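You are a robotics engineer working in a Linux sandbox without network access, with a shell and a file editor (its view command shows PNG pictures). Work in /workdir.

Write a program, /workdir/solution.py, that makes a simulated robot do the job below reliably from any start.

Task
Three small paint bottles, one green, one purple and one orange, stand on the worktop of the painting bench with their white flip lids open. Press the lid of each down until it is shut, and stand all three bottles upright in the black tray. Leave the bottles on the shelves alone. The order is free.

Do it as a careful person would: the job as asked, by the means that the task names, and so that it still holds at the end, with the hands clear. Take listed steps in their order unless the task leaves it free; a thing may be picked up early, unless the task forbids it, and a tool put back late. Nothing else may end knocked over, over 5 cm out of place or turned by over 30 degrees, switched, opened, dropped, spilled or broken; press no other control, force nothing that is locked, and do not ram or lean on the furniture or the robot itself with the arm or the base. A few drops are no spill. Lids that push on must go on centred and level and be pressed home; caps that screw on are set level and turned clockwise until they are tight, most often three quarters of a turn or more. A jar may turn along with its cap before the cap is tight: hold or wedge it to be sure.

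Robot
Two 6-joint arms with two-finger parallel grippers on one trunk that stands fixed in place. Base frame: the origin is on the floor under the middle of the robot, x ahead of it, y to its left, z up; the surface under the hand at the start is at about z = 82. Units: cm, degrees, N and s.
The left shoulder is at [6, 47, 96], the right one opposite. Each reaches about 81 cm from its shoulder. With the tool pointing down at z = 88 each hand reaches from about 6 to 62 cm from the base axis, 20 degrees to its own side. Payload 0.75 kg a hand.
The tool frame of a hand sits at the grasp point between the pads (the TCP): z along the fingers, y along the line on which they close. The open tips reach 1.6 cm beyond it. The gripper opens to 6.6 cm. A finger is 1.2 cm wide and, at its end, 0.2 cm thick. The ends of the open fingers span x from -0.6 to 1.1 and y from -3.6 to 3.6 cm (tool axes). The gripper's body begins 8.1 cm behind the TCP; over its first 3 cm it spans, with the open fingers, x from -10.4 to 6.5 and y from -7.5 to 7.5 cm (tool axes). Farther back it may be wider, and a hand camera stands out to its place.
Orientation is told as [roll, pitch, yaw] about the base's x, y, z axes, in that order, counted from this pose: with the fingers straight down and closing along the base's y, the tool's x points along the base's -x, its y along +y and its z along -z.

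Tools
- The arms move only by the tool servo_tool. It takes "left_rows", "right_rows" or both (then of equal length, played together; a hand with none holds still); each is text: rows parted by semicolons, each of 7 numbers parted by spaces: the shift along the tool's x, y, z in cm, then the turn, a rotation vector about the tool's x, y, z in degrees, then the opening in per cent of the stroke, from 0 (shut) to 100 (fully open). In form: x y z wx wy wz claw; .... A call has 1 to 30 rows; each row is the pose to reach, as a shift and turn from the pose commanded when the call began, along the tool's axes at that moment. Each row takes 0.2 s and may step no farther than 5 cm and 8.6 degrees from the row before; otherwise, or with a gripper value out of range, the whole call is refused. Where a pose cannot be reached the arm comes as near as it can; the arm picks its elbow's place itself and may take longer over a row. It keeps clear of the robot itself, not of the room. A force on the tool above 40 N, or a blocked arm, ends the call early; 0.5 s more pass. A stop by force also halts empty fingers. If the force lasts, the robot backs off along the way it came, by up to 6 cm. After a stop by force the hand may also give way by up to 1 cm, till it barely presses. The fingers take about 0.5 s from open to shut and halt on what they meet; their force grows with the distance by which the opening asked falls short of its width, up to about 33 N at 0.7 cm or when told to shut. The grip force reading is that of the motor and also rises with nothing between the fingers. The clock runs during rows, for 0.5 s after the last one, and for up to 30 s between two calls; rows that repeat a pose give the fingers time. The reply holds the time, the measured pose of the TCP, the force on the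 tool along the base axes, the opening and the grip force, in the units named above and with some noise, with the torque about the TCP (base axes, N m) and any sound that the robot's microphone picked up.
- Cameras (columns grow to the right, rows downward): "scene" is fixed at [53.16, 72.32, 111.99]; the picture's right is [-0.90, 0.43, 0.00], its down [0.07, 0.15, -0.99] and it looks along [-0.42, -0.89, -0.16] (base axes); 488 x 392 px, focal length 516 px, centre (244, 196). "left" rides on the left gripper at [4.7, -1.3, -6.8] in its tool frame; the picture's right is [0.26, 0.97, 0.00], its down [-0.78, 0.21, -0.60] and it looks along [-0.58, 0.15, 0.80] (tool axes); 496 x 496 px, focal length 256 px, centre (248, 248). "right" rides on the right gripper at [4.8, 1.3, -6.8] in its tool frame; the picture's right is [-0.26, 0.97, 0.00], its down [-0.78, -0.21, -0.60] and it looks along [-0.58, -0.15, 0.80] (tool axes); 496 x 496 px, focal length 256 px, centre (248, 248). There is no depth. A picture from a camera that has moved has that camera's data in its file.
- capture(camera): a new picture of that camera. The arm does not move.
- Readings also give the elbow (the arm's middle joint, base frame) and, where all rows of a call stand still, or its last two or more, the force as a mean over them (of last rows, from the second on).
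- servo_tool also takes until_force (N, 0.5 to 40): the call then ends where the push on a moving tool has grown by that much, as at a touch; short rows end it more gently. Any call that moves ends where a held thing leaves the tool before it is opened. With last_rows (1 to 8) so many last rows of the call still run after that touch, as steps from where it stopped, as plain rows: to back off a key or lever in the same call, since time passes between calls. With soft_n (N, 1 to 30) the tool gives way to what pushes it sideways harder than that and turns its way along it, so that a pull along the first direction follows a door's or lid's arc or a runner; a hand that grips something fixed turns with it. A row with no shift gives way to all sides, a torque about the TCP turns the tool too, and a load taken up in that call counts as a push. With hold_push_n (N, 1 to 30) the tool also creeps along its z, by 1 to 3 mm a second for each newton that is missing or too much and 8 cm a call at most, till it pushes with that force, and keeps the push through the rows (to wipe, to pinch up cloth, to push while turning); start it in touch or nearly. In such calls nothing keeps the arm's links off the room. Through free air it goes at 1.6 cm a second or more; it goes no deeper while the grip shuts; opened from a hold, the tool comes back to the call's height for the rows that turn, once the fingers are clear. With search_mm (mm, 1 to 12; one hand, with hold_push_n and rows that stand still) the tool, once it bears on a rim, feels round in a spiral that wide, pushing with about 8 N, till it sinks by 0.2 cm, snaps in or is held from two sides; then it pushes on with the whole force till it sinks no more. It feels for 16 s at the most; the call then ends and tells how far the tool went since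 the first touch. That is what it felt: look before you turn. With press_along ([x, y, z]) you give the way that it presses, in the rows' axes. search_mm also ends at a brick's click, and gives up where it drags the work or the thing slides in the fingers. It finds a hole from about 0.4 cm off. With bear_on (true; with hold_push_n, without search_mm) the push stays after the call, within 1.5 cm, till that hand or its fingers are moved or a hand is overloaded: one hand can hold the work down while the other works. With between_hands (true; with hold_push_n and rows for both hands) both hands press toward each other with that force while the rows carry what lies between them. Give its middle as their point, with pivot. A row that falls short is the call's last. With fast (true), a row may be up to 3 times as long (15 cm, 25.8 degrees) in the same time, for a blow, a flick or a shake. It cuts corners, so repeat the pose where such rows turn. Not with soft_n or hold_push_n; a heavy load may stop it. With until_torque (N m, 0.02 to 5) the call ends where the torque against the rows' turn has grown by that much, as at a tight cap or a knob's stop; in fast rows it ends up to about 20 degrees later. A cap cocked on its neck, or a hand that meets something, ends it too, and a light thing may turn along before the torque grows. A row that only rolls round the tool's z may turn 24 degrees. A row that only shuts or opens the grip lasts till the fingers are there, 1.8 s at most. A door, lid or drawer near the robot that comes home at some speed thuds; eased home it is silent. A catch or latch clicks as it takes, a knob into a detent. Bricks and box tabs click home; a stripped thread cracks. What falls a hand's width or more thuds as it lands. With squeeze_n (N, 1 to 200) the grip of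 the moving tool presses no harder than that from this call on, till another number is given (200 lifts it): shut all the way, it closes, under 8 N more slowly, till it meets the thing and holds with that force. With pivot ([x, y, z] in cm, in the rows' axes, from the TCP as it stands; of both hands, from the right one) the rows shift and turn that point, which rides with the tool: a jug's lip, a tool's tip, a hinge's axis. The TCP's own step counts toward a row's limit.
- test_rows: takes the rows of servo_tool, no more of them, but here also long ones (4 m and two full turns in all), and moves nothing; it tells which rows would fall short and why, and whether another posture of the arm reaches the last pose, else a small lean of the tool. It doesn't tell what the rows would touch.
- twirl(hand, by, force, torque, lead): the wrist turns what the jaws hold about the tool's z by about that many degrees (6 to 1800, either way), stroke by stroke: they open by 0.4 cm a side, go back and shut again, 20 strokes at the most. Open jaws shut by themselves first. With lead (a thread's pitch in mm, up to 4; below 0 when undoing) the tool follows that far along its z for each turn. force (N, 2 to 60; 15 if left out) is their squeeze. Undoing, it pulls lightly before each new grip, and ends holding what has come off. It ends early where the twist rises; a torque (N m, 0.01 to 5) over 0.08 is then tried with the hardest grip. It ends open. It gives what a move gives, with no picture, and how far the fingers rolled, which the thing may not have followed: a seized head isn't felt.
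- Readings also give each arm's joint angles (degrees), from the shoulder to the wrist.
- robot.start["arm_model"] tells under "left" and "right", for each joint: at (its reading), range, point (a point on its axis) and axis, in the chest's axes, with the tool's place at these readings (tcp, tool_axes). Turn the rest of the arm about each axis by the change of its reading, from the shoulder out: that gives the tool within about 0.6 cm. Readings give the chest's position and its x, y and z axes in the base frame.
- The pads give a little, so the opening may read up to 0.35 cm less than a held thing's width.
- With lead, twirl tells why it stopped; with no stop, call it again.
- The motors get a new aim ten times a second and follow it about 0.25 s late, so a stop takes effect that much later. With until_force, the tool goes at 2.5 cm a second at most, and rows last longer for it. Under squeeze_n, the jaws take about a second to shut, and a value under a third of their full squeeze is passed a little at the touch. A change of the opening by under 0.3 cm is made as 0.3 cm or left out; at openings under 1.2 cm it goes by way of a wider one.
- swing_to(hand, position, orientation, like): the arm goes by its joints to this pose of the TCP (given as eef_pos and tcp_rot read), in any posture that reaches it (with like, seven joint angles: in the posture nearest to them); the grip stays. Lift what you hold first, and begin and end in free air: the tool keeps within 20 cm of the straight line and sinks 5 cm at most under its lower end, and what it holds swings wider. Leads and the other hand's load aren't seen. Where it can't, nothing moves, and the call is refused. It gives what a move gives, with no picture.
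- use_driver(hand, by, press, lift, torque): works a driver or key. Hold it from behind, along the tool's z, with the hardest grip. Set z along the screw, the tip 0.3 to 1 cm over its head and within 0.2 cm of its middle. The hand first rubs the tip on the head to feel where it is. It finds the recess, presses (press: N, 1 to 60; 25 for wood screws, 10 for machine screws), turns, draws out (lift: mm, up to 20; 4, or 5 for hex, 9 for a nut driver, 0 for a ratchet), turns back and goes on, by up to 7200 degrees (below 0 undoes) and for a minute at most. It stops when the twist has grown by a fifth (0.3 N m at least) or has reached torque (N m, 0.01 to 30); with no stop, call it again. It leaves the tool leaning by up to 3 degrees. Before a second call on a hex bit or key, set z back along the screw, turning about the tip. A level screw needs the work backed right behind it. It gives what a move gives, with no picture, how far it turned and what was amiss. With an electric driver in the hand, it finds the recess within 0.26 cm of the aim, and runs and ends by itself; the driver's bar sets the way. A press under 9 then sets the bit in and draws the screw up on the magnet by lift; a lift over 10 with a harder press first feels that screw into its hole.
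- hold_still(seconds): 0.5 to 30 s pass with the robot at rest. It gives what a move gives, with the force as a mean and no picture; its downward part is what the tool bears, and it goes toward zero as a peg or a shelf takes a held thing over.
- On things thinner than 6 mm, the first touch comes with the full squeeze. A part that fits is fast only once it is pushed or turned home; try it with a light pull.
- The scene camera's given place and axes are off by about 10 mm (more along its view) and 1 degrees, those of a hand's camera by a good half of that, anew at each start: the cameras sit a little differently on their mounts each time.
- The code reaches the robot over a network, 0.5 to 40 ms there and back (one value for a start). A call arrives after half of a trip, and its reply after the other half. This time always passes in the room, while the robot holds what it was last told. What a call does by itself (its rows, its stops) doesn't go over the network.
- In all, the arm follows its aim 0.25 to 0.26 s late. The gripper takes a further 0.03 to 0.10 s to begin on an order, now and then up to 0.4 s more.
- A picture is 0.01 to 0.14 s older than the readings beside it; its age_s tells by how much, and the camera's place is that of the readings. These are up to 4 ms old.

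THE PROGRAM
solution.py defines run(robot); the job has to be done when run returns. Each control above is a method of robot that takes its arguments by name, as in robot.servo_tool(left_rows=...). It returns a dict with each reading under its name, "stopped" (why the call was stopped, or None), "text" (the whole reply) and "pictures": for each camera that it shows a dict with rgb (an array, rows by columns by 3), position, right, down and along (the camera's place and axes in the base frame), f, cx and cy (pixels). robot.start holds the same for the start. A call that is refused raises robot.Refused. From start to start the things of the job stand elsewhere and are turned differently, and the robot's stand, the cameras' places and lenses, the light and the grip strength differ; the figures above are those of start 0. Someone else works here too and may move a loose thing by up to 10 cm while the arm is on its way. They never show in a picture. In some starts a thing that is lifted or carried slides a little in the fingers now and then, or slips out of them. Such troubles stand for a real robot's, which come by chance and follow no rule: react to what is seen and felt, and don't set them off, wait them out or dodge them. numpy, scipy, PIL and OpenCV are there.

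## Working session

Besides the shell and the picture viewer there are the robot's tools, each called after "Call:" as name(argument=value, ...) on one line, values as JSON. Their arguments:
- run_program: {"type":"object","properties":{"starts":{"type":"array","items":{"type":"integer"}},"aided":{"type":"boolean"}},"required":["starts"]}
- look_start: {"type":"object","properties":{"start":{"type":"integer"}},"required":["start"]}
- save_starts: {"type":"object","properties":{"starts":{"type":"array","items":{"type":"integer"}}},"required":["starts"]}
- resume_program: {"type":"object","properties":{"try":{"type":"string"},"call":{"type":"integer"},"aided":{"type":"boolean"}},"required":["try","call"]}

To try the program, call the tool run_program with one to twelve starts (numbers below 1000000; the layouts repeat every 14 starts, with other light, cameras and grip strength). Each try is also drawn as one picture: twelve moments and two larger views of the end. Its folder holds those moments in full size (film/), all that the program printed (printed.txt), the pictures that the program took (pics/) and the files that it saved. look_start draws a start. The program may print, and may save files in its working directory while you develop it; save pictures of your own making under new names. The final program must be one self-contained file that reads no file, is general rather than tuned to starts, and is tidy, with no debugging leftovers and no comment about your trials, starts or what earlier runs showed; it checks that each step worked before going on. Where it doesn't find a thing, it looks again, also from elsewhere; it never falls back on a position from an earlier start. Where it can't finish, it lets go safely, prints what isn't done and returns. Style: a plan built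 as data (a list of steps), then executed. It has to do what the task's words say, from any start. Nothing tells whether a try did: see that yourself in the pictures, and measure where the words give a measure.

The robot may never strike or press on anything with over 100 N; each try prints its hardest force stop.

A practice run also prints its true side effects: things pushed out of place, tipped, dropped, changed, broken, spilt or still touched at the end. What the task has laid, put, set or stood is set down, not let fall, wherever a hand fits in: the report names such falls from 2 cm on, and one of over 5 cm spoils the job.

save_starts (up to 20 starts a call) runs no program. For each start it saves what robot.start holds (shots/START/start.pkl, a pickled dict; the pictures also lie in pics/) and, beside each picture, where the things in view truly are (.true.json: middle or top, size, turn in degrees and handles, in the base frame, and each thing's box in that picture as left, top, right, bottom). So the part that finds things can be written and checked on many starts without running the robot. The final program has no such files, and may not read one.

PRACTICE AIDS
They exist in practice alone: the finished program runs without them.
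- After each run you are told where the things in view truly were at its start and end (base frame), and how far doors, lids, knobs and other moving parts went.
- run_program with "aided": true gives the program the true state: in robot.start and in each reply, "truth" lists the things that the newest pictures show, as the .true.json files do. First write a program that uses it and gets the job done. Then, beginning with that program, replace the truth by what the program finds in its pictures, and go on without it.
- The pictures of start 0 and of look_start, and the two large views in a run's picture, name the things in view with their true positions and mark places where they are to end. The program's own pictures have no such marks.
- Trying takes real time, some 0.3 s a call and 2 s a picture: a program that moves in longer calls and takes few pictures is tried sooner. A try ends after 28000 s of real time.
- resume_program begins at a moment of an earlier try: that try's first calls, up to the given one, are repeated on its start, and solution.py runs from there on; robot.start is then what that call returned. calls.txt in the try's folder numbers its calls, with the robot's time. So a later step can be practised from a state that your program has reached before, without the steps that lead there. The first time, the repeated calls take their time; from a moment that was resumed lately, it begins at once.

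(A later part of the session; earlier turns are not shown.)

```bash
cd /workdir/dev; cat core.py vision.py
```

```text
import collections
import copy
import itertools
import math

import cv2
import numpy as np
from scipy.spatial.transform import Rotation

UP = np.array([0.0, 0.0, 1.0])
TOOL_DOWN = np.diag([-1.0, 1.0, -1.0])
FULL_OPENING = 6.6
TIP = 1.6                       # the fingertips lie this far beyond the TCP


class Trouble(Exception):
    """A step could not be carried out."""


def unit(v):
    return v / np.linalg.norm(v)


def turn(vector):
    """Matrix of a rotation vector given in degrees."""
    return cv2.Rodrigues(np.radians(np.asarray(vector, float)))[0]


def turn_of(matrix):
    return Rotation.from_matrix(matrix).as_rotvec(degrees=True)


def heading(angle):
    return np.array([math.cos(math.radians(angle)), math.sin(math.radians(angle)), 0.0])


def angle_of(v):
    return math.degrees(math.atan2(v[1], v[0]))


def wrap(angle):
    return (angle + 180.0) % 360.0 - 180.0


def tool_axes(yaw, pitch=0.0, roll=0.0):
    return turn([0, 0, yaw]) @ turn([0, pitch, 0]) @ turn([roll, 0, 0]) @ TOOL_DOWN


def righting(axis, wanted):
    """The shortest turn (a rotation vector) that takes one direction to another."""
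    normal = np.cross(axis, wanted)
    return normal / (np.linalg.norm(normal) + 1e-9) * math.degrees(math.atan2(np.linalg.norm(normal), axis @ wanted))


def angle_about(axis, a, b):
    """The angle about an axis that takes a to b."""
    return math.degrees(math.atan2(np.linalg.det([axis, a, b]), a @ b - (a @ axis) * (b @ axis)))


# ---------------------------------------------------------------- the arms

class Kinematics:
    """Forward and closed-form inverse kinematics from the robot's own arm model."""

    JOINTS = [0, 1, 3, 4, 5, 6]

    def __init__(self, model, chest):
        self.home = np.array(model["at"])[self.JOINTS]
        self.limits = np.array(model["range"])[self.JOINTS]
        self.points = np.array(model["point"])[self.JOINTS] + chest
        self.axes = np.array([unit(np.array(model["axis"][j])) for j in self.JOINTS])
        self.tcp = np.array(model["tcp"]) + chest
        self.tool = Rotation.from_matrix(np.array(model["tool_axes"]).T).as_matrix()
        self.shoulder, elbow, wrist = self.points[[1, 2, 4]]
        self.upper, self.fore = np.linalg.norm(elbow - self.shoulder), np.linalg.norm(wrist - elbow)
        self.hand = self.tool.T @ (self.tcp - wrist)
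        self.home_triangle = self.triangle(wrist)

    def triangle(self, wrist):
        """Bearing, elevation of the upper arm and angle at the elbow that put the wrist there."""
        v = wrist - self.shoulder
        a, b, d = self.upper, self.fore, np.linalg.norm(v)
        if not abs(a - b) + 1 < d < a + b:
            return None
        rise = math.asin(v[2] / d) + math.acos((a * a + d * d - b * b) / (2 * a * d))
        return np.degrees([math.atan2(v[1], v[0]), rise, math.acos((a * a + b * b - d * d) / (2 * a * b))])

    def chain(self, q):
        rot, shift, axes, points = np.eye(3), np.zeros(3), [], []
        for axis, point, angle in zip(self.axes, self.points, q - self.home):
            axes.append(rot @ axis)
            points.append(rot @ point + shift)
            step = turn(axis * angle)
            shift = shift + rot @ (point - step @ point)
            rot = rot @ step
        return rot @ self.tcp + shift, rot @ self.tool, np.array(axes), np.array(points)

    def pose(self, q):
        return self.chain(q)[:2]

    def jacobian(self, q):
        p, _, axes, points = self.chain(q)
        return np.vstack([np.cross(axes, p - points).T, axes.T])

    def solve(self, p, rot, near=None):
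        """Joint angles (elbow up) for a pose, or None; the last joint keeps to the turn of 'near'."""
        triangle = self.triangle(p - rot @ self.hand)
        if triangle is None:
            return None
        axes, change = self.axes, np.zeros(6)
        change[:3] = wrap(triangle - self.home_triangle) * [axes[0][2], -1, -1]
        rest = (turn(axes[0] * change[0]) @ turn(axes[1] * (change[1] + change[2]))).T @ rot @ self.tool.T
        last = rest @ axes[5]
        bend = math.degrees(math.acos(np.clip(axes[3] @ last, -1, 1)) - math.acos(axes[3] @ axes[5]))
        change[4] = bend * np.sign(angle_about(axes[4], axes[3], axes[5]))
        bent = turn(axes[4] * change[4])
        change[3] = angle_about(axes[3], bent @ axes[5], last)
        change[5] = angle_about(axes[5], axes[4], (turn(axes[3] * change[3]) @ bent).T @ rest @ axes[4])
        q = self.home + change
        middle = 0.0 if near is None else near[5]
        q[5] = middle + wrap(q[5] - middle)
        return q

    def margin(self, q):
        """Degrees left to the nearest joint limit or singular posture."""
        if q is None:
            return -1.0
        return min((q - self.limits[:, 0]).min(), (self.limits[:, 1] - q).min(), q[4] - 8.0, q[2] - 14.0)


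class Arm:
    """One arm. Each joint trails its command by a friction lag, which is led in every row."""

    def __init__(self, robot, side):
        self.robot, self.side, self.clicks = robot, side, 0
        self.kin = Kinematics(robot.start["arm_model"][side], np.array(robot.start["chest position"]))
        self.read(robot.start)
        self.opening = FULL_OPENING
        self.command = self.neutral_command()

    def read(self, reply):
        self.reply = reply
        self.clicks += "click" in reply.get("text", "")
        self.p = np.array(reply[self.side + "_eef_pos"])
        roll, pitch, yaw = reply[self.side + "_tcp_rot"]
        self.rot = tool_axes(yaw, pitch, roll)
        self.width = reply[self.side + "_gripper_width"]
        angles = np.array(reply[self.side + "_joint angles"])[Kinematics.JOINTS]
        exact = self.kin.solve(self.p, self.rot, angles)
        self.q = angles if exact is None else exact

    def lag_range(self, q):
        """Each joint's lag (reading minus command) when it turns forwards and when it turns back."""
        lever = -self.kin.jacobian(q)[2, 1]
        return (np.array([-0.2, -1.55 + 0.031 * lever, -0.68, -0.15, 0.3, -0.2]),
                np.array([0.2, max(-1.15 + 0.075 * lever, 0.4), 0.15, 0.15, 0.87, 0.2]))

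    def neutral_command(self):
        """The command under which the arm stays where it is, whether it touches something or not."""
        return self.q - np.mean(self.lag_range(self.q), axis=0)

    def follow(self, poses, opening=None, rest=1, free=True, **options):
        """Play a list of poses, then rest for some rows. Returns why it stopped early, or None."""
        if opening is not None:
            self.opening = opening
        q, lag, commands = self.q, self.q - self.command, []
        sure = np.zeros(6)
        for p, rot in poses:
            new = self.kin.solve(p, rot, q)
            if self.kin.margin(new) < 0:
                raise Trouble("a pose is out of the %s arm's reach" % self.side)
            low, high = self.lag_range(new)
            step = new - q
            lag = np.clip(lag - 10 * step, np.minimum(low, np.where(step > 0, low, lag)),
                          np.maximum(high, np.where(step < 0, high, lag)))
            sure = np.where(sure * step >= 0, sure + step, step)
            q = new
            commands.append(q - lag)
        stopped = self.send(commands + [commands[-1]] * rest, **options)
        if free and not stopped:
            self.command = self.command + 0.7 * (np.abs(sure) > 0.4) * (self.q - q)
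        return stopped

    def send(self, commands, **options):
        rows, last = [], self.command
        for command in commands:
            (a, a_rot), (b, b_rot) = self.kin.pose(last), self.kin.pose(command)
            parts = max(1, math.ceil(max(np.linalg.norm(b - a) / 4.5, np.linalg.norm(turn_of(a_rot.T @ b_rot)) / 8.0)))
            rows += [last + (command - last) * (k + 1) / parts for k in range(parts)]
            last = command
        claw = 100 * self.opening / FULL_OPENING
        for first in range(0, len(rows), 22):
            p0, rot0 = self.kin.pose(self.command)
            text = []
            for row in rows[first:first + 22]:
                p, rot = self.kin.pose(row)
                text.append(" ".join("%.3f" % v for v in [*rot0.T @ (p - p0), *turn_of(rot0.T @ rot), claw]))
            self.read(self.robot.servo_tool(**{self.side + "_rows": "; ".join(text)}, **options))
            self.command = row
            if self.reply["stopped"]:
                self.command = self.neutral_command()
                return self.reply["stopped"]
        return None

    def line(self, p, rot, step=2.5):
        """Poses along a straight line; the orientation goes the way that the joints allow."""
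        end = self.kin.solve(p, rot)
        if self.kin.margin(end) < 0:
            raise Trouble("a pose is out of the %s arm's reach" % self.side)
        swing = np.linalg.norm(turn_of(self.rot.T @ rot))
        wide = swing > 60 or abs(end[5] - self.q[5]) > 120
        count = max(1, math.ceil(max(np.linalg.norm(p - self.p) / step, swing / 7.0, wide * abs(end[5] - self.q[5]) / 7.0)))
        poses = []
        for share in np.arange(1, count + 1) / count:
            between = (self.kin.pose(self.q + share * (end - self.q))[1] if wide
                       else self.rot @ turn(share * turn_of(self.rot.T @ rot)))
            poses.append((self.p + share * (p - self.p), between))
        return poses

    def move(self, p, rot=None, step=2.5, within=None, **options):
        """Go straight to a pose; with 'within' (cm), correct until the readings are that near."""
        rot = self.rot if rot is None else rot
        stopped = self.follow(self.line(p, rot, step), **options)
        for _ in range(3):
            if stopped or within is None or np.linalg.norm(self.p - p) < within:
                break
            stopped = self.follow([(p, rot)], **options)
        return stopped

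    def grip(self, opening, rest=4, **options):
        self.opening = opening
        self.send([self.command] * rest, **options)

    def release(self, opening):
        """Take the push off what is held, so that the hand does not drop, then open the fingers."""
        self.send([self.neutral_command()] * 2)
        self.grip(opening)


# ---------------------------------------------------------------- pictures

TABLE = 82.0
WOOD = np.array([170.0, 128.0, 88.0])               # pictures are balanced so that the worktop reads this
COLOURS = ("green", "orange", "purple")


def ramp(value, zero, one):
    return np.clip((value - zero) / (one - zero), 0.0, 1.0)


def grid(*ranges):
    """All combinations of the given values, one to a row."""
    return np.stack(np.meshgrid(*ranges, indexing="ij"), axis=-1).reshape(-1, len(ranges))


def sample(image, pixels):
    """The image's values at a table (rows by columns by 2) of pixels; zero outside it."""
    table = np.ascontiguousarray(np.clip(pixels, -10, 10000), np.float32)
    return np.concatenate([cv2.remap(image, table[k:k + 30000], None, cv2.INTER_LINEAR)
                           for k in range(0, len(table), 30000)])


class Hull:
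    """The outline of a convex thing in a picture."""

    def __init__(self, pixels):
        self.first = cv2.convexHull(np.float32(pixels), returnPoints=False)[:, 0]
        self.second = np.roll(self.first, -1)
        along = pixels[self.second] - pixels[self.first]
        self.lengths = np.maximum(np.linalg.norm(along, axis=1), 1e-6)
        self.normals = along[:, ::-1] * [1, -1] / self.lengths[:, None]
        self.offsets = (self.normals * pixels[self.first]).sum(axis=1)

    def distance(self, pixels):
        """Pixels to the outline, below zero inside it."""
        return (pixels @ self.normals.T - self.offsets).max(axis=-1)

    def spread(self, spacing):
        """Points along the outline: the corners they lie between, their share of the way, their normals."""
        ends = np.cumsum(self.lengths)
        way = np.arange(0.0, ends[-1], max(spacing, ends[-1] / 300))
        side = np.searchsorted(ends, way, side="right")
        return self.first[side], self.second[side], 1 - (ends[side] - way) / self.lengths[side], self.normals[side]


class Picture:
    """A camera picture, with a map for each kind of surface that matters here."""

    def __init__(self, shot, correction=np.zeros(6)):
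        axes = Rotation.from_matrix(np.array([shot["right"], shot["down"], shot["along"]])).as_matrix()
        self.position = np.array(shot["position"]) + correction[:3] @ axes
        self.axes = turn(correction[3:]) @ axes
        self.focal, self.centre = shot["f"], np.array([shot["cx"], shot["cy"]]) - 0.5
        self.rgb = cv2.GaussianBlur(np.asarray(shot["rgb"], np.float32), (0, 0), 0.7)
        self.clear = np.ones(self.rgb.shape[:2], np.float32)
        balanced = self.rgb * np.float32(WOOD / self.worktop_colour())
        self.tone = np.log(balanced + 25)
        red, green, blue = np.log(balanced + 6).transpose(2, 0, 1)
        light, warm, yellow = balanced[:, :, 1] / np.float32(WOOD[1]), red - green, green - blue
        neutral = ramp(np.abs(warm - 0.01), 0.2, 0.12) * ramp(yellow, -0.3, -0.18) * ramp(light, 0.65, 0.95)
        clipped = ramp(self.rgb.min(axis=2), 225, 245)
        self.white = np.maximum(neutral * ramp(yellow, 0.22, 0.12), clipped)
        self.dark = ramp(light, 1.05, 0.85) * ramp(np.abs(warm + 0.02), 0.22, 0.14) * ramp(np.abs(yellow + 0.03), 0.28, 0.2)
        self.wood = ramp(np.abs(warm - 0.29), 0.17, 0.11) * ramp(np.abs(yellow - 0.37), 0.22, 0.14) * ramp(light, 0.3, 0.45)
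        self.paint = {"green": ramp(warm, 0.12, 0.02) * ramp(yellow, 0.25, 0.42) * ramp(light, 1.3, 1.05),
                      "orange": ramp(warm, 0.42, 0.6) * ramp(yellow, 0.42, 0.65),
                      "purple": ramp(warm, -0.1, 0.05) * ramp(yellow, -0.25, -0.6)}
        self.pale = np.maximum(neutral * ramp(yellow, 0.45, 0.35), clipped)
        self.evidences = {}

    def worktop_colour(self):
        bench = grid(np.arange(24.0, 56.0, 0.5), np.arange(-70.0, 70.0, 0.5), [TABLE])
        seen = sample(self.rgb, self.project(bench)[None])[0]
        for colours in (seen, self.rgb[::4, ::4].reshape(-1, 3)):
            red, green, blue = np.log(colours + 6).T
            brown = (np.abs(red - green - 0.28) < 0.18) & (np.abs(green - blue - 0.4) < 0.24) & (colours[:, 0] > 60)
            if brown.sum() > 200:
                return np.median(colours[brown], axis=0)
        return WOOD

    def project(self, points):
        v = (points - self.position) @ self.axes.T
        return v[..., :2] / np.maximum(v[..., 2:], 0.5) * self.focal + self.centre

    def nearest_at(self, pixel, point):
        """The place seen at a pixel that is nearest to a point whose height is better known than the rest."""
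        ray = np.append((pixel - self.centre) / self.focal, 1.0) @ self.axes
        weighted = ray * [1, 1, 10]
        return self.position + ray * (weighted @ (point - self.position)) / (weighted @ ray)

    def doubt(self, point):
        """By how much a place seen in this picture may be off: the farther and flatter the view, the more."""
        ray = point - self.position
        return 0.3 + 0.055 * (ray @ ray) / max(-ray[2], 0.3 * np.linalg.norm(ray))

    def evidence(self, colour):
        """How much each pixel speaks for a bottle's white head, for its body and for its surroundings."""
        if colour not in self.evidences:
            paint = self.paint[colour]
            self.evidences[colour] = self.clear[:, :, None] * np.dstack(
                [1.4 * self.white + 0.6 * self.pale - 1, np.maximum(1.4 * paint, 0.8 * self.pale) - 0.5,
                 -0.4 * np.maximum(self.pale, paint)])
        return self.evidences[colour]

    def without(self, parts, border=3):
        """This picture, less what some convex parts cover."""
        rest = copy.copy(self)
        rest.clear, rest.evidences = self.clear.copy(), {}
        for part in parts:
            if ((part - self.position) @ self.axes[2]).min() > 0.5:
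                corners = np.int32(cv2.convexHull(np.float32(self.project(part))))
                cv2.fillConvexPoly(rest.clear, corners, 0.0)
                cv2.polylines(rest.clear, [corners], True, 0.0, 2 * border + 1)
        return rest


def fit_outline(picture, shape, sigma, inside, reaches, start=None, outside=None):
    """Fit the numbers of a shape (a list of convex parts) to the edges in a picture.

    'inside' has a map for each part. Returns the numbers and, for each part, how many points
    of its outline were in view and how many of them lay on an edge.
    """
    x = np.zeros(len(sigma)) if start is None else np.array(start, float)
    for reach in reaches:
        parts = shape(x)
        hulls = [Hull(picture.project(part)) for part in parts]
        depths = [np.linalg.norm(part.mean(axis=0) - picture.position) for part in parts]
        bases = np.cumsum([0] + [len(part) for part in parts])
        corners = picture.project(np.vstack(parts))
        steps = np.arange(-reach - 2, reach + 2.1, 0.5)
        found = []
        for k, hull in enumerate(hulls):
            first, second, share, normals = hull.spread(2.5)
            first, second = first + bases[k], second + bases[k]
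            points = corners[first] + share[:, None] * (corners[second] - corners[first])
            lines = points[:, None] + steps[:, None] * normals[:, None]
            clear = sample(picture.clear, lines)
            seen, inner = clear[:, len(steps) // 2] > 0.99, np.zeros(len(points), bool)
            for j, other in enumerate(hulls):
                if j != k:
                    covered = other.distance(points) < 0.5
                    seen &= ~(covered & (depths[j] < depths[k]))
                    inner |= covered
            tone, own = sample(picture.tone, lines), sample(inside[k], lines)
            beyond = 1 - 0.6 * own if outside is None else sample(outside, lines)
            contrast = np.linalg.norm(tone[:, 6:-2] - tone[:, 2:-6], axis=2)
            strength = contrast / (contrast + 0.25) * own[:, :-8] * beyond[:, 8:] * clear[:, 8:] * clear[:, :-8]
            best = (strength * np.exp(-0.5 * (steps[4:-4] / reach) ** 2)).argmax(axis=1)
            near = np.clip(best[:, None] + np.arange(-3, 4), 0, len(steps) - 9)
            peak = np.take_along_axis(contrast, near, axis=1) ** 4 + 1e-12
            shift = (peak * steps[4:-4][near]).sum(axis=1) / peak.sum(axis=1)
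            weight = ramp(strength[np.arange(len(best)), best], 0.05, 0.3) * np.where(inner, 0.4, 1.0)
            found.append([v[seen] for v in (first, second, share, normals, shift, weight, ~inner, np.full(len(best), k))])
        first, second, share, normals, shift, weight, outer, owner = map(np.concatenate, zip(*found))
        slopes = []
        for nudge in np.eye(len(x)) * 0.01:
            moved = (picture.project(np.vstack(shape(x + nudge))) - corners) / 0.01
            slopes.append(((moved[first] + share[:, None] * (moved[second] - moved[first])) * normals).sum(axis=1))
        slopes, change = np.array(slopes).T, np.zeros(len(x))
        for scale in np.geomspace(reach, max(0.8, reach / 4), 5):
            trust = 0.3 * weight / (1 + ((shift - slopes @ change) / scale) ** 2) ** 2 / max(1.0, reach / 3) ** 2
            change = np.linalg.solve(slopes.T * trust @ slopes + np.diag(1 / np.square(sigma)),
                                     slopes.T @ (trust * shift) - x / np.square(sigma))
        x = x + change
    hits = weight * ramp(np.abs(shift - slopes @ change), 2.0, 1.0)
    return x, np.array([[(outer & (owner == k)).sum(), hits[outer & (owner == k)].sum()] for k in range(len(parts))])
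```

```bash
cd /workdir/dev; cat models.py
```

```text
# ---------------------------------------------------------------- the things in the pictures

BENCH_X, BENCH_Y = (20.0, 63.0), (-62.0, 62.0)      # where things are looked for
BOTTLE_HEIGHT, BODY_RADIUS, CAP_RADIUS = 9.1, 1.6, 1.3
CAP_TOP = TABLE + BOTTLE_HEIGHT
GRASP_DEPTH = 3.2               # a bottle is carried this far under its cap's top
BODY_GRIP = 2.75                # fingers wider apart than this hold the body, not the cap
LID_OPEN = 100.0
HINGE = np.array([CAP_RADIUS, 0.0, 0.0])


def rings(*radii_and_heights, count=24):
    circle = np.array([heading(360.0 * k / count) for k in range(count)])
    return np.vstack([radius * circle + height * UP for radius, height in radii_and_heights])


def finger_parts(p, rot, width, back=5.6):
    """The two fingers from their tips to some way back, as wedges."""
    tip = np.array([[0.5, 0, TIP], [-0.5, 0, TIP], [0.5, 0.1, TIP], [-0.5, 0.1, TIP]])
    slant = np.array([[0.29, 0.0, -1], [-0.21, 0.03, -1], [0.29, 0.2, -1], [-0.21, 0.2, -1]])
    wedge = np.vstack([tip, tip + back * slant]) + [0, width / 2, 0]
    return [p + wedge * [1, side, 1] @ rot.T for side in (-1, 1)]


class Bottle:
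    """A bottle's pose: the middle of its cap's top, its axes (x to the hinge, z up the bottle), its lid's angle."""

    CAP = rings((CAP_RADIUS, 0.0), (CAP_RADIUS, -1.35))
    BODY = rings((1.2, -1.4), (1.5, -1.9), (BODY_RADIUS, -2.4), (BODY_RADIUS, -BOTTLE_HEIGHT))
    LID = rings((CAP_RADIUS, 0.0), (CAP_RADIUS, 0.8))

    def __init__(self, colour, top, axes, lid):
        self.colour, self.top, self.axes, self.lid = colour, np.array(top, float), axes, lid

    def point(self, local):
        return self.top + np.asarray(local) @ self.axes.T

    def on_lid(self, local, lid=None):
        """Where a point of the lid, given as it lies when shut, is at an angle."""
        return self.point(HINGE + (np.asarray(local) - HINGE) @ turn([0, self.lid if lid is None else lid, 0]).T)

    def parts(self):
        return [self.point(self.CAP), self.point(self.BODY), self.on_lid(self.LID)]

    def spheres(self):
        """Middles of spheres as wide as the bottle that fill it and its lid."""
        return np.vstack([self.point(grid([0], [0], np.arange(-8.0, -0.4, 1.5))), self.on_lid([0, 0, 0.4])])

    def lid_change(self, other):
        """About how many degrees this bottle's lid stands otherwise than another's, opened or turned."""
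        a, b = (bottle.on_lid([0, 0, 0.4]) - bottle.top for bottle in (self, other))
        return math.degrees(np.linalg.norm(a - b) / CAP_RADIUS)

    def stands(self):
        return self.axes[2, 2] > 0.93

    def waist(self):
        """The point of its axis by which it is carried."""
        return self.point([0, 0, -GRASP_DEPTH])

    def lowest(self):
        return np.vstack(self.parts()[:2])[:, 2].min()

    def levelled(self):
        """A bottle at rest only seems to slant, by as much as the hand is off its reading."""
        axis = self.axes[:, 2]
        if self.stands():
            return self.moved(turn(righting(axis, UP)), self.top, self.top)
        if abs(axis[2]) < 0.15:
            return self.moved(turn(righting(axis, heading(angle_of(axis)))), self.waist(), self.waist())
        return self

    def moved(self, rot, origin, new_origin):
        """This bottle turned about a point that then goes to another place."""
        return Bottle(self.colour, new_origin + rot @ (self.top - origin), rot @ self.axes, self.lid)

    def changed(self, x):
        """This bottle shifted by x[:3], turned about its own axes by x[3:6], its lid opened by x[6]."""
        return Bottle(self.colour, self.top + x[:3], self.axes @ turn(x[3:6]), self.lid + x[6])


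# A pose found in a picture: how well its areas and its edges match, and the share of its head's outline that was found.
Fit = collections.namedtuple("Fit", "bottle areas edges support")


def slide_bottle(picture, bottle, reach):
    """Slide the bottle's silhouette over the picture by up to 'reach' cm. Returns the best score and pose."""
    depth = (bottle.top - picture.position) @ picture.axes[2]
    zoom = 8.0 * max(depth, 4.0) / picture.focal
    cap, body, lid = [np.clip(picture.project(part), -200, 700) * zoom for part in bottle.parts()]
    corner = np.vstack([cap, body, lid]).min(axis=0) - 6
    size = np.int32(np.vstack([cap, body, lid]).max(axis=0) + 7 - corner)
    layers = np.zeros((3, size[1], size[0]), np.float32)
    for layer, pixels in zip((0, 1, 0), (cap, body, lid)):
        cv2.fillConvexPoly(layers[layer], np.int32(16 * cv2.convexHull(np.float32(pixels - corner))), 1.0, shift=4)
    whole = layers.max(axis=0)
    layers[1], layers[2] = whole - layers[0], cv2.dilate(whole, np.ones((9, 9))) - whole
    margin = int(8 * reach)
    window = cv2.warpAffine(picture.evidence(bottle.colour), np.c_[zoom * np.eye(2), margin - corner], tuple(size + 2 * margin))
    scores = cv2.matchTemplate(window, np.dstack(layers), cv2.TM_CCORR) / 64
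    row, column = np.unravel_index(scores.argmax(), scores.shape)
    pixel = picture.project(bottle.top) + (np.array([column, row]) - margin) / zoom
    return scores.max(), Bottle(bottle.colour, picture.nearest_at(pixel, bottle.top), bottle.axes, bottle.lid)


def fit_bottle(picture, score, bottle, sigma):
    """Refine a slid pose on the edges."""
    body = np.maximum(picture.pale, picture.paint[bottle.colour])
    x, found = fit_outline(picture, lambda x: bottle.changed(x).parts(), sigma,
                           [picture.pale, body, picture.pale], (7, 5, 4, 3, 3))
    fitted, (seen, hit) = bottle.changed(x), found.T
    edges = (2 * hit - seen) @ [1, 0.3, 1] * np.linalg.norm(fitted.top - picture.position) / 100
    return Fit(fitted, score, edges, (hit[0] + hit[2]) / (seen[0] + seen[2] + 3))


def dull_lid(picture, bottle):
    """How much darker than the cap the lid looks, from 0 to 1: a grey thing behind the bottle is no lid."""
    cap, _, lid = bottle.parts()
    points = np.array([0.8 * part + 0.2 * part.mean(axis=0) for part in (cap, lid)])
    cap_light, lid_light = np.percentile(sample(picture.rgb, picture.project(points))[..., 1], 80, axis=1)
    return ramp(lid_light / (cap_light + 1), 0.8, 0.65)


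def best_fit(picture, guesses, reach, sigma, surprise):
    """The best fit from the first and the most promising of some guessed poses.

    'surprise' tells how far a pose is from what was expected; such a pose has to fit clearly better.
    """
    slid = [slide_bottle(picture, guess, reach) for guess in guesses]
    slid = [(score - 6 * dull_lid(picture, bottle), bottle) for score, bottle in slid]
    ranked = sorted(slid, key=lambda pair: -pair[0])
    best_of_lid = {bottle.lid: (score, bottle) for score, bottle in reversed(ranked)}
    chosen = dict.fromkeys([slid[0], *ranked[:3], *best_of_lid.values()])
    fits = [fit_bottle(picture, score, bottle, sigma) for score, bottle in chosen]
    return max(fits, key=lambda fit: 2 * fit.areas + fit.edges - min(surprise(fit.bottle), 2.5))


def paint_areas(picture, bottle):
    """For each colour, the square centimetres of it within a bottle's outline."""
    mask = np.zeros(picture.clear.shape, np.float32)
    cap, body, lid = bottle.parts()
    for part, value in ((body, 1.0), (cap, 0.0), (lid, 0.0)):
        cv2.fillConvexPoly(mask, np.int32(cv2.convexHull(np.float32(picture.project(part)))), value)
    pixel = np.linalg.norm(bottle.point([0, 0, -4]) - picture.position) / picture.focal
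    return {colour: (mask * picture.clear * paint).sum() * pixel ** 2 for colour, paint in picture.paint.items()}


def likely_places(picture, colour, axis, height, spacing):
    """Score every place on the bench for a bottle with this axis and its cap at this height."""
    tops = grid(np.arange(*BENCH_X, spacing), np.arange(*BENCH_Y, spacing), [height])
    tops = tops[sample(picture.white * picture.clear, picture.project(tops[:, None] - 0.3 * axis))[:, 0] > 0.3]
    if not len(tops):
        return []
    side = np.cross(picture.position - tops, axis)
    side /= np.linalg.norm(side, axis=1, keepdims=True) + 1e-6
    frames = np.stack([np.broadcast_to(-axis, side.shape), side, np.cross(axis, side)], axis=1)

    def at(image, downs, across, front):
        return sample(image, picture.project(tops[:, None] + grid(downs, across, [front]) @ frames))

    evidence, downs = picture.evidence(colour), np.arange(2.8, 8.5, 0.4)
    paint = np.sort(at(picture.paint[colour] * picture.clear, downs, [-0.9, 0, 0.9], 1.4), axis=1)[:, -5:].mean(axis=1)
    scores = (at(evidence, [0, 0.8], [-0.9, 0, 0.9], 0)[..., 0].mean(axis=1) + paint
              + at(evidence, downs[::2], [-1, 0, 1], 0)[..., 1].mean(axis=1)
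              + 3 * at(evidence, [0.5, 3, 5, 7], [-2.4, 2.4], 0)[..., 2].mean(axis=1))
    return [(scores[k], tops[k], axis) for k in np.argsort(-scores)[:40] if paint[k] > 0.15]


def find_bottle(picture, colour, lids, lying=False):
    """Search the whole picture for the bottle of a colour, its lid at one of the given angles. Returns a fit or None."""
    if lying:
        places = [place for angle in range(0, 360, 12)
                  for place in likely_places(picture, colour, heading(angle), TABLE + BODY_RADIUS, 0.7)]
    else:
        places = likely_places(picture, colour, UP, CAP_TOP, 0.4)
    tried = []
    for score, top, axis in sorted(places, key=lambda place: -place[0]):
        if score < 0.6 or len(tried) == 3:
            break
        if any(np.linalg.norm(top - other) < 2.5 for other in tried):
            continue
        tried.append(top)
        axes = turn([0, 0, angle_of(axis)]) @ turn([0, 90 * lying, 0])
        guesses = [Bottle(colour, top, axes @ turn([0, 0, angle]), lid)
                   for lid in lids for angle in (range(0, 360, 15) if lid else [0])]
        sigma = [1, 1, 0.6, 4 + 4 * lying, 4 + 4 * lying, 15, 3]
        fit = best_fit(picture, guesses, 1.2, sigma, lambda bottle: abs(bottle.lid - lids[0]) / 10)
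        paints = paint_areas(picture, fit.bottle)
        if fit.support > 0.6 and fit.edges > 2 and paints[colour] > 0.15 and colour == max(paints, key=paints.get):
            return fit
    return None


class Load:
    """A bottle in a hand. Its label and paint, as first seen there, show how it has slid since."""

    SLIPS_BY_BODY = (-1.0, 0, 0, 0, 0), (2.0, 0.9, 45, 4, 20)       # the middle and the reach of each kind of slip
    SLIPS_BY_CAP = (-3.8, 0, 0, 0, 0), (1.2, 0.9, 35, 25, 45)
    SHADING = 0.4                   # brightness counts less than colour: it changes as the bottle turns

    def __init__(self, hand, bottle, picture):
        waist = hand.rot.T @ (bottle.waist() - hand.p) * [1, 0, 1]
        self.first = self.pose = bottle.moved(hand.rot.T, bottle.waist(), waist)
        self.hand, self.origin = hand, bottle.waist()
        front = angle_of(self.pose.axes.T @ (hand.camera - waist))
        angles, heights = grid(np.arange(-45, 46, 7.5), np.arange(-8.8, 0.7, 0.2)).T
        radii = np.interp(heights, [-2.4, -1.9, -1.4, -1.35], [BODY_RADIUS, 1.5, 1.2, CAP_RADIUS])
        skin = self.pose.point(np.array([heading(front + angle) for angle in angles]) * radii[:, None] + heights[:, None] * UP)
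        self.skin = skin[sample(picture.clear, picture.project(hand.p + skin[None] @ hand.rot.T))[0] > 0.99]
        self.looks = self.tones(picture, np.zeros((1, 5)))[0]

    def slipped(self, slips):
        """The turns and the waist's new places after slips: along, across, tilt between the pads, aside, twist."""
        axis, across = self.first.axes[:, 2], np.cross([0, 1, 0], self.first.axes[:, 2])
        swings = Rotation.from_rotvec(slips[:, 2:4] @ [[0, 1, 0], across], degrees=True)
        rots = swings * Rotation.from_rotvec(slips[:, 4:] * axis, degrees=True)
        return rots.as_matrix(), self.first.waist() - 0.8 * axis + swings.apply(slips[:, :2] @ [axis, across] + 0.8 * axis)

    def tones(self, picture, slips):
        rots, waists = self.slipped(slips)
        skins = waists[:, None] + (self.skin - self.first.waist()) @ rots.transpose(0, 2, 1)
        tones = sample(cv2.GaussianBlur(picture.tone, (0, 0), 2.0), picture.project(self.hand.p + skins @ self.hand.rot.T))
        tones -= (1 - self.SHADING) * tones.mean(axis=2, keepdims=True)
        tones = (tones - tones.mean(axis=1, keepdims=True)).reshape(len(slips), -1)
        return tones / (np.linalg.norm(tones, axis=1, keepdims=True) + 1e-6)

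    def is_held(self):
        return self.hand.width > 2.0

    def has_slid(self):
        return self.hand.width < BODY_GRIP or np.linalg.norm(self.pose.waist() - self.first.waist()) > 1.3

    def follow(self, picture):
        """Find how the bottle sits in the fingers now. Returns how well that matches the picture, up to 1."""
        middle, reach = np.array(self.SLIPS_BY_BODY if self.hand.width > BODY_GRIP else self.SLIPS_BY_CAP)
        random = np.random.default_rng(0)
        slips = np.vstack([np.zeros(5).clip(middle - reach, middle + reach), middle + reach * random.uniform(-1, 1, (4000, 5))])
        for size in np.geomspace(0.25, 0.02, 7):
            matches = self.tones(picture, slips) @ self.looks
            best = slips[np.argsort(np.abs(slips) @ [0.004, 0.02, 0.0005, 0.001, 0.0005] - matches)[:20]]
            slips = np.vstack([best, best.repeat(40, axis=0) + size * reach * random.normal(size=(800, 5))])
            slips = slips.clip(middle - reach, middle + reach)
        rots, waists = self.slipped(best)
        self.pose = self.first.moved(rots[0], self.first.waist(), waists[0])
        return matches.max()

    def bottle(self, p=None, rot=None):
        """The bottle in the base frame, with the hand where it is or at another pose."""
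        return self.pose.moved(self.hand.rot if rot is None else rot, np.zeros(3), self.hand.p if p is None else p)

    def hand_pose(self, spot, rot):
        """The hand's pose that has the bottle's waist over a spot and its lowest point at the spot's height."""
        bottle = self.bottle(np.zeros(3), rot)
        return spot - [*bottle.waist()[:2], bottle.lowest()], rot


class Tray:
    """The tray's pose: the middle of its underside and its axes (x along it)."""

    LENGTH, WIDTH, HEIGHT, FLOOR = 22.0, 14.0, 2.5, 0.4

    def __init__(self, middle, axes):
        self.middle, self.axes = np.array(middle, float), axes

    def point(self, local):
        return self.middle + np.asarray(local) @ self.axes.T

    def rim(self):
        """Points all round the rim with its rounded corners, and under them round the foot."""
        half = np.array([self.LENGTH / 2, self.WIDTH / 2, 1.0])
        edge = rings((np.linalg.norm(half), 0.0), count=180).clip(-half, half)
        core = edge.clip(1 - half, half - 1)
        outward = (edge - core) / np.linalg.norm(edge - core, axis=1, keepdims=True)
        return self.point(np.vstack([core + outward + self.HEIGHT * UP, core + 0.8 * outward]))

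    def inset(self, points):
        """How far within the rim's outer edge some points lie."""
        local = np.abs((points - self.middle) @ self.axes)
        return np.minimum(self.LENGTH / 2 - local[..., 0], self.WIDTH / 2 - local[..., 1])

    def holds(self, points, margin=0.0):
        return self.inset(points) > -margin

    def levelled(self):
        return Tray([*self.middle[:2], TABLE], turn([0, 0, angle_of(self.axes[:, 0])]))

    def changed(self, x):
        return Tray(self.middle + x[:3], self.axes @ turn(x[3:]))


def fit_tray(picture, tray, needed):
    """Refine a pose on the rim's edges; None if they are not found or less than 'needed' of the rim is in view."""
    ahead = np.abs(picture.project(tray.rim()) - picture.centre).max(axis=1) < 1.8 * picture.focal
    if ahead.mean() < 0.1:
        return None
    x, found = fit_outline(picture, lambda x: [tray.changed(x).rim()[ahead]], [2, 2, 0.7, 3, 3, 6], [picture.dark],
                           (48, 32, 20, 12, 6, 4, 3), outside=1 - picture.dark)
    fitted, support = tray.changed(x), found[0, 1] / (found[0, 0] + 10)
    in_view = sample(picture.clear, picture.project(fitted.rim()[None])).mean()
    return fitted if support > 0.6 and in_view >= needed else None


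def find_tray(picture):
    """Search the picture for a dark rectangle with worktop around it."""
    xs, ys = np.arange(BENCH_X[0] - 15, BENCH_X[1] + 15, 0.5), np.arange(BENCH_Y[0] - 15, BENCH_Y[1] + 15, 0.5)
    plane = grid(xs, ys, [TABLE + 2]).reshape(len(xs), len(ys), 3)
    maps = np.dstack([picture.dark - picture.wood, picture.wood - 0.7 * picture.dark]) * picture.clear[:, :, None]
    flat = sample(maps, picture.project(plane))
    steps, guesses = np.arange(-15, 15.1, 0.5), []
    for angle in range(0, 180, 6):
        local = np.abs(grid(steps, steps, [0]) @ turn([0, 0, angle])).reshape(len(steps), len(steps), 3)
        out = np.maximum(local[..., 0] - Tray.LENGTH / 2, local[..., 1] - Tray.WIDTH / 2)
        template = np.float32(np.dstack([(out < 0) * np.where(out > -2, 1, 0.4), (out > 0) * (out < 2)]))
        scores = cv2.matchTemplate(flat, template / template.sum(), cv2.TM_CCORR)
        row, column = np.unravel_index(scores.argmax(), scores.shape)
        guesses.append((scores.max(), Tray([xs[row] + 15, ys[column] + 15, TABLE], turn([0, 0, angle]))))
    score, tray = max(guesses, key=lambda pair: pair[0])
    return fit_tray(picture, tray, 0.62) if score > 0.35 else None
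```

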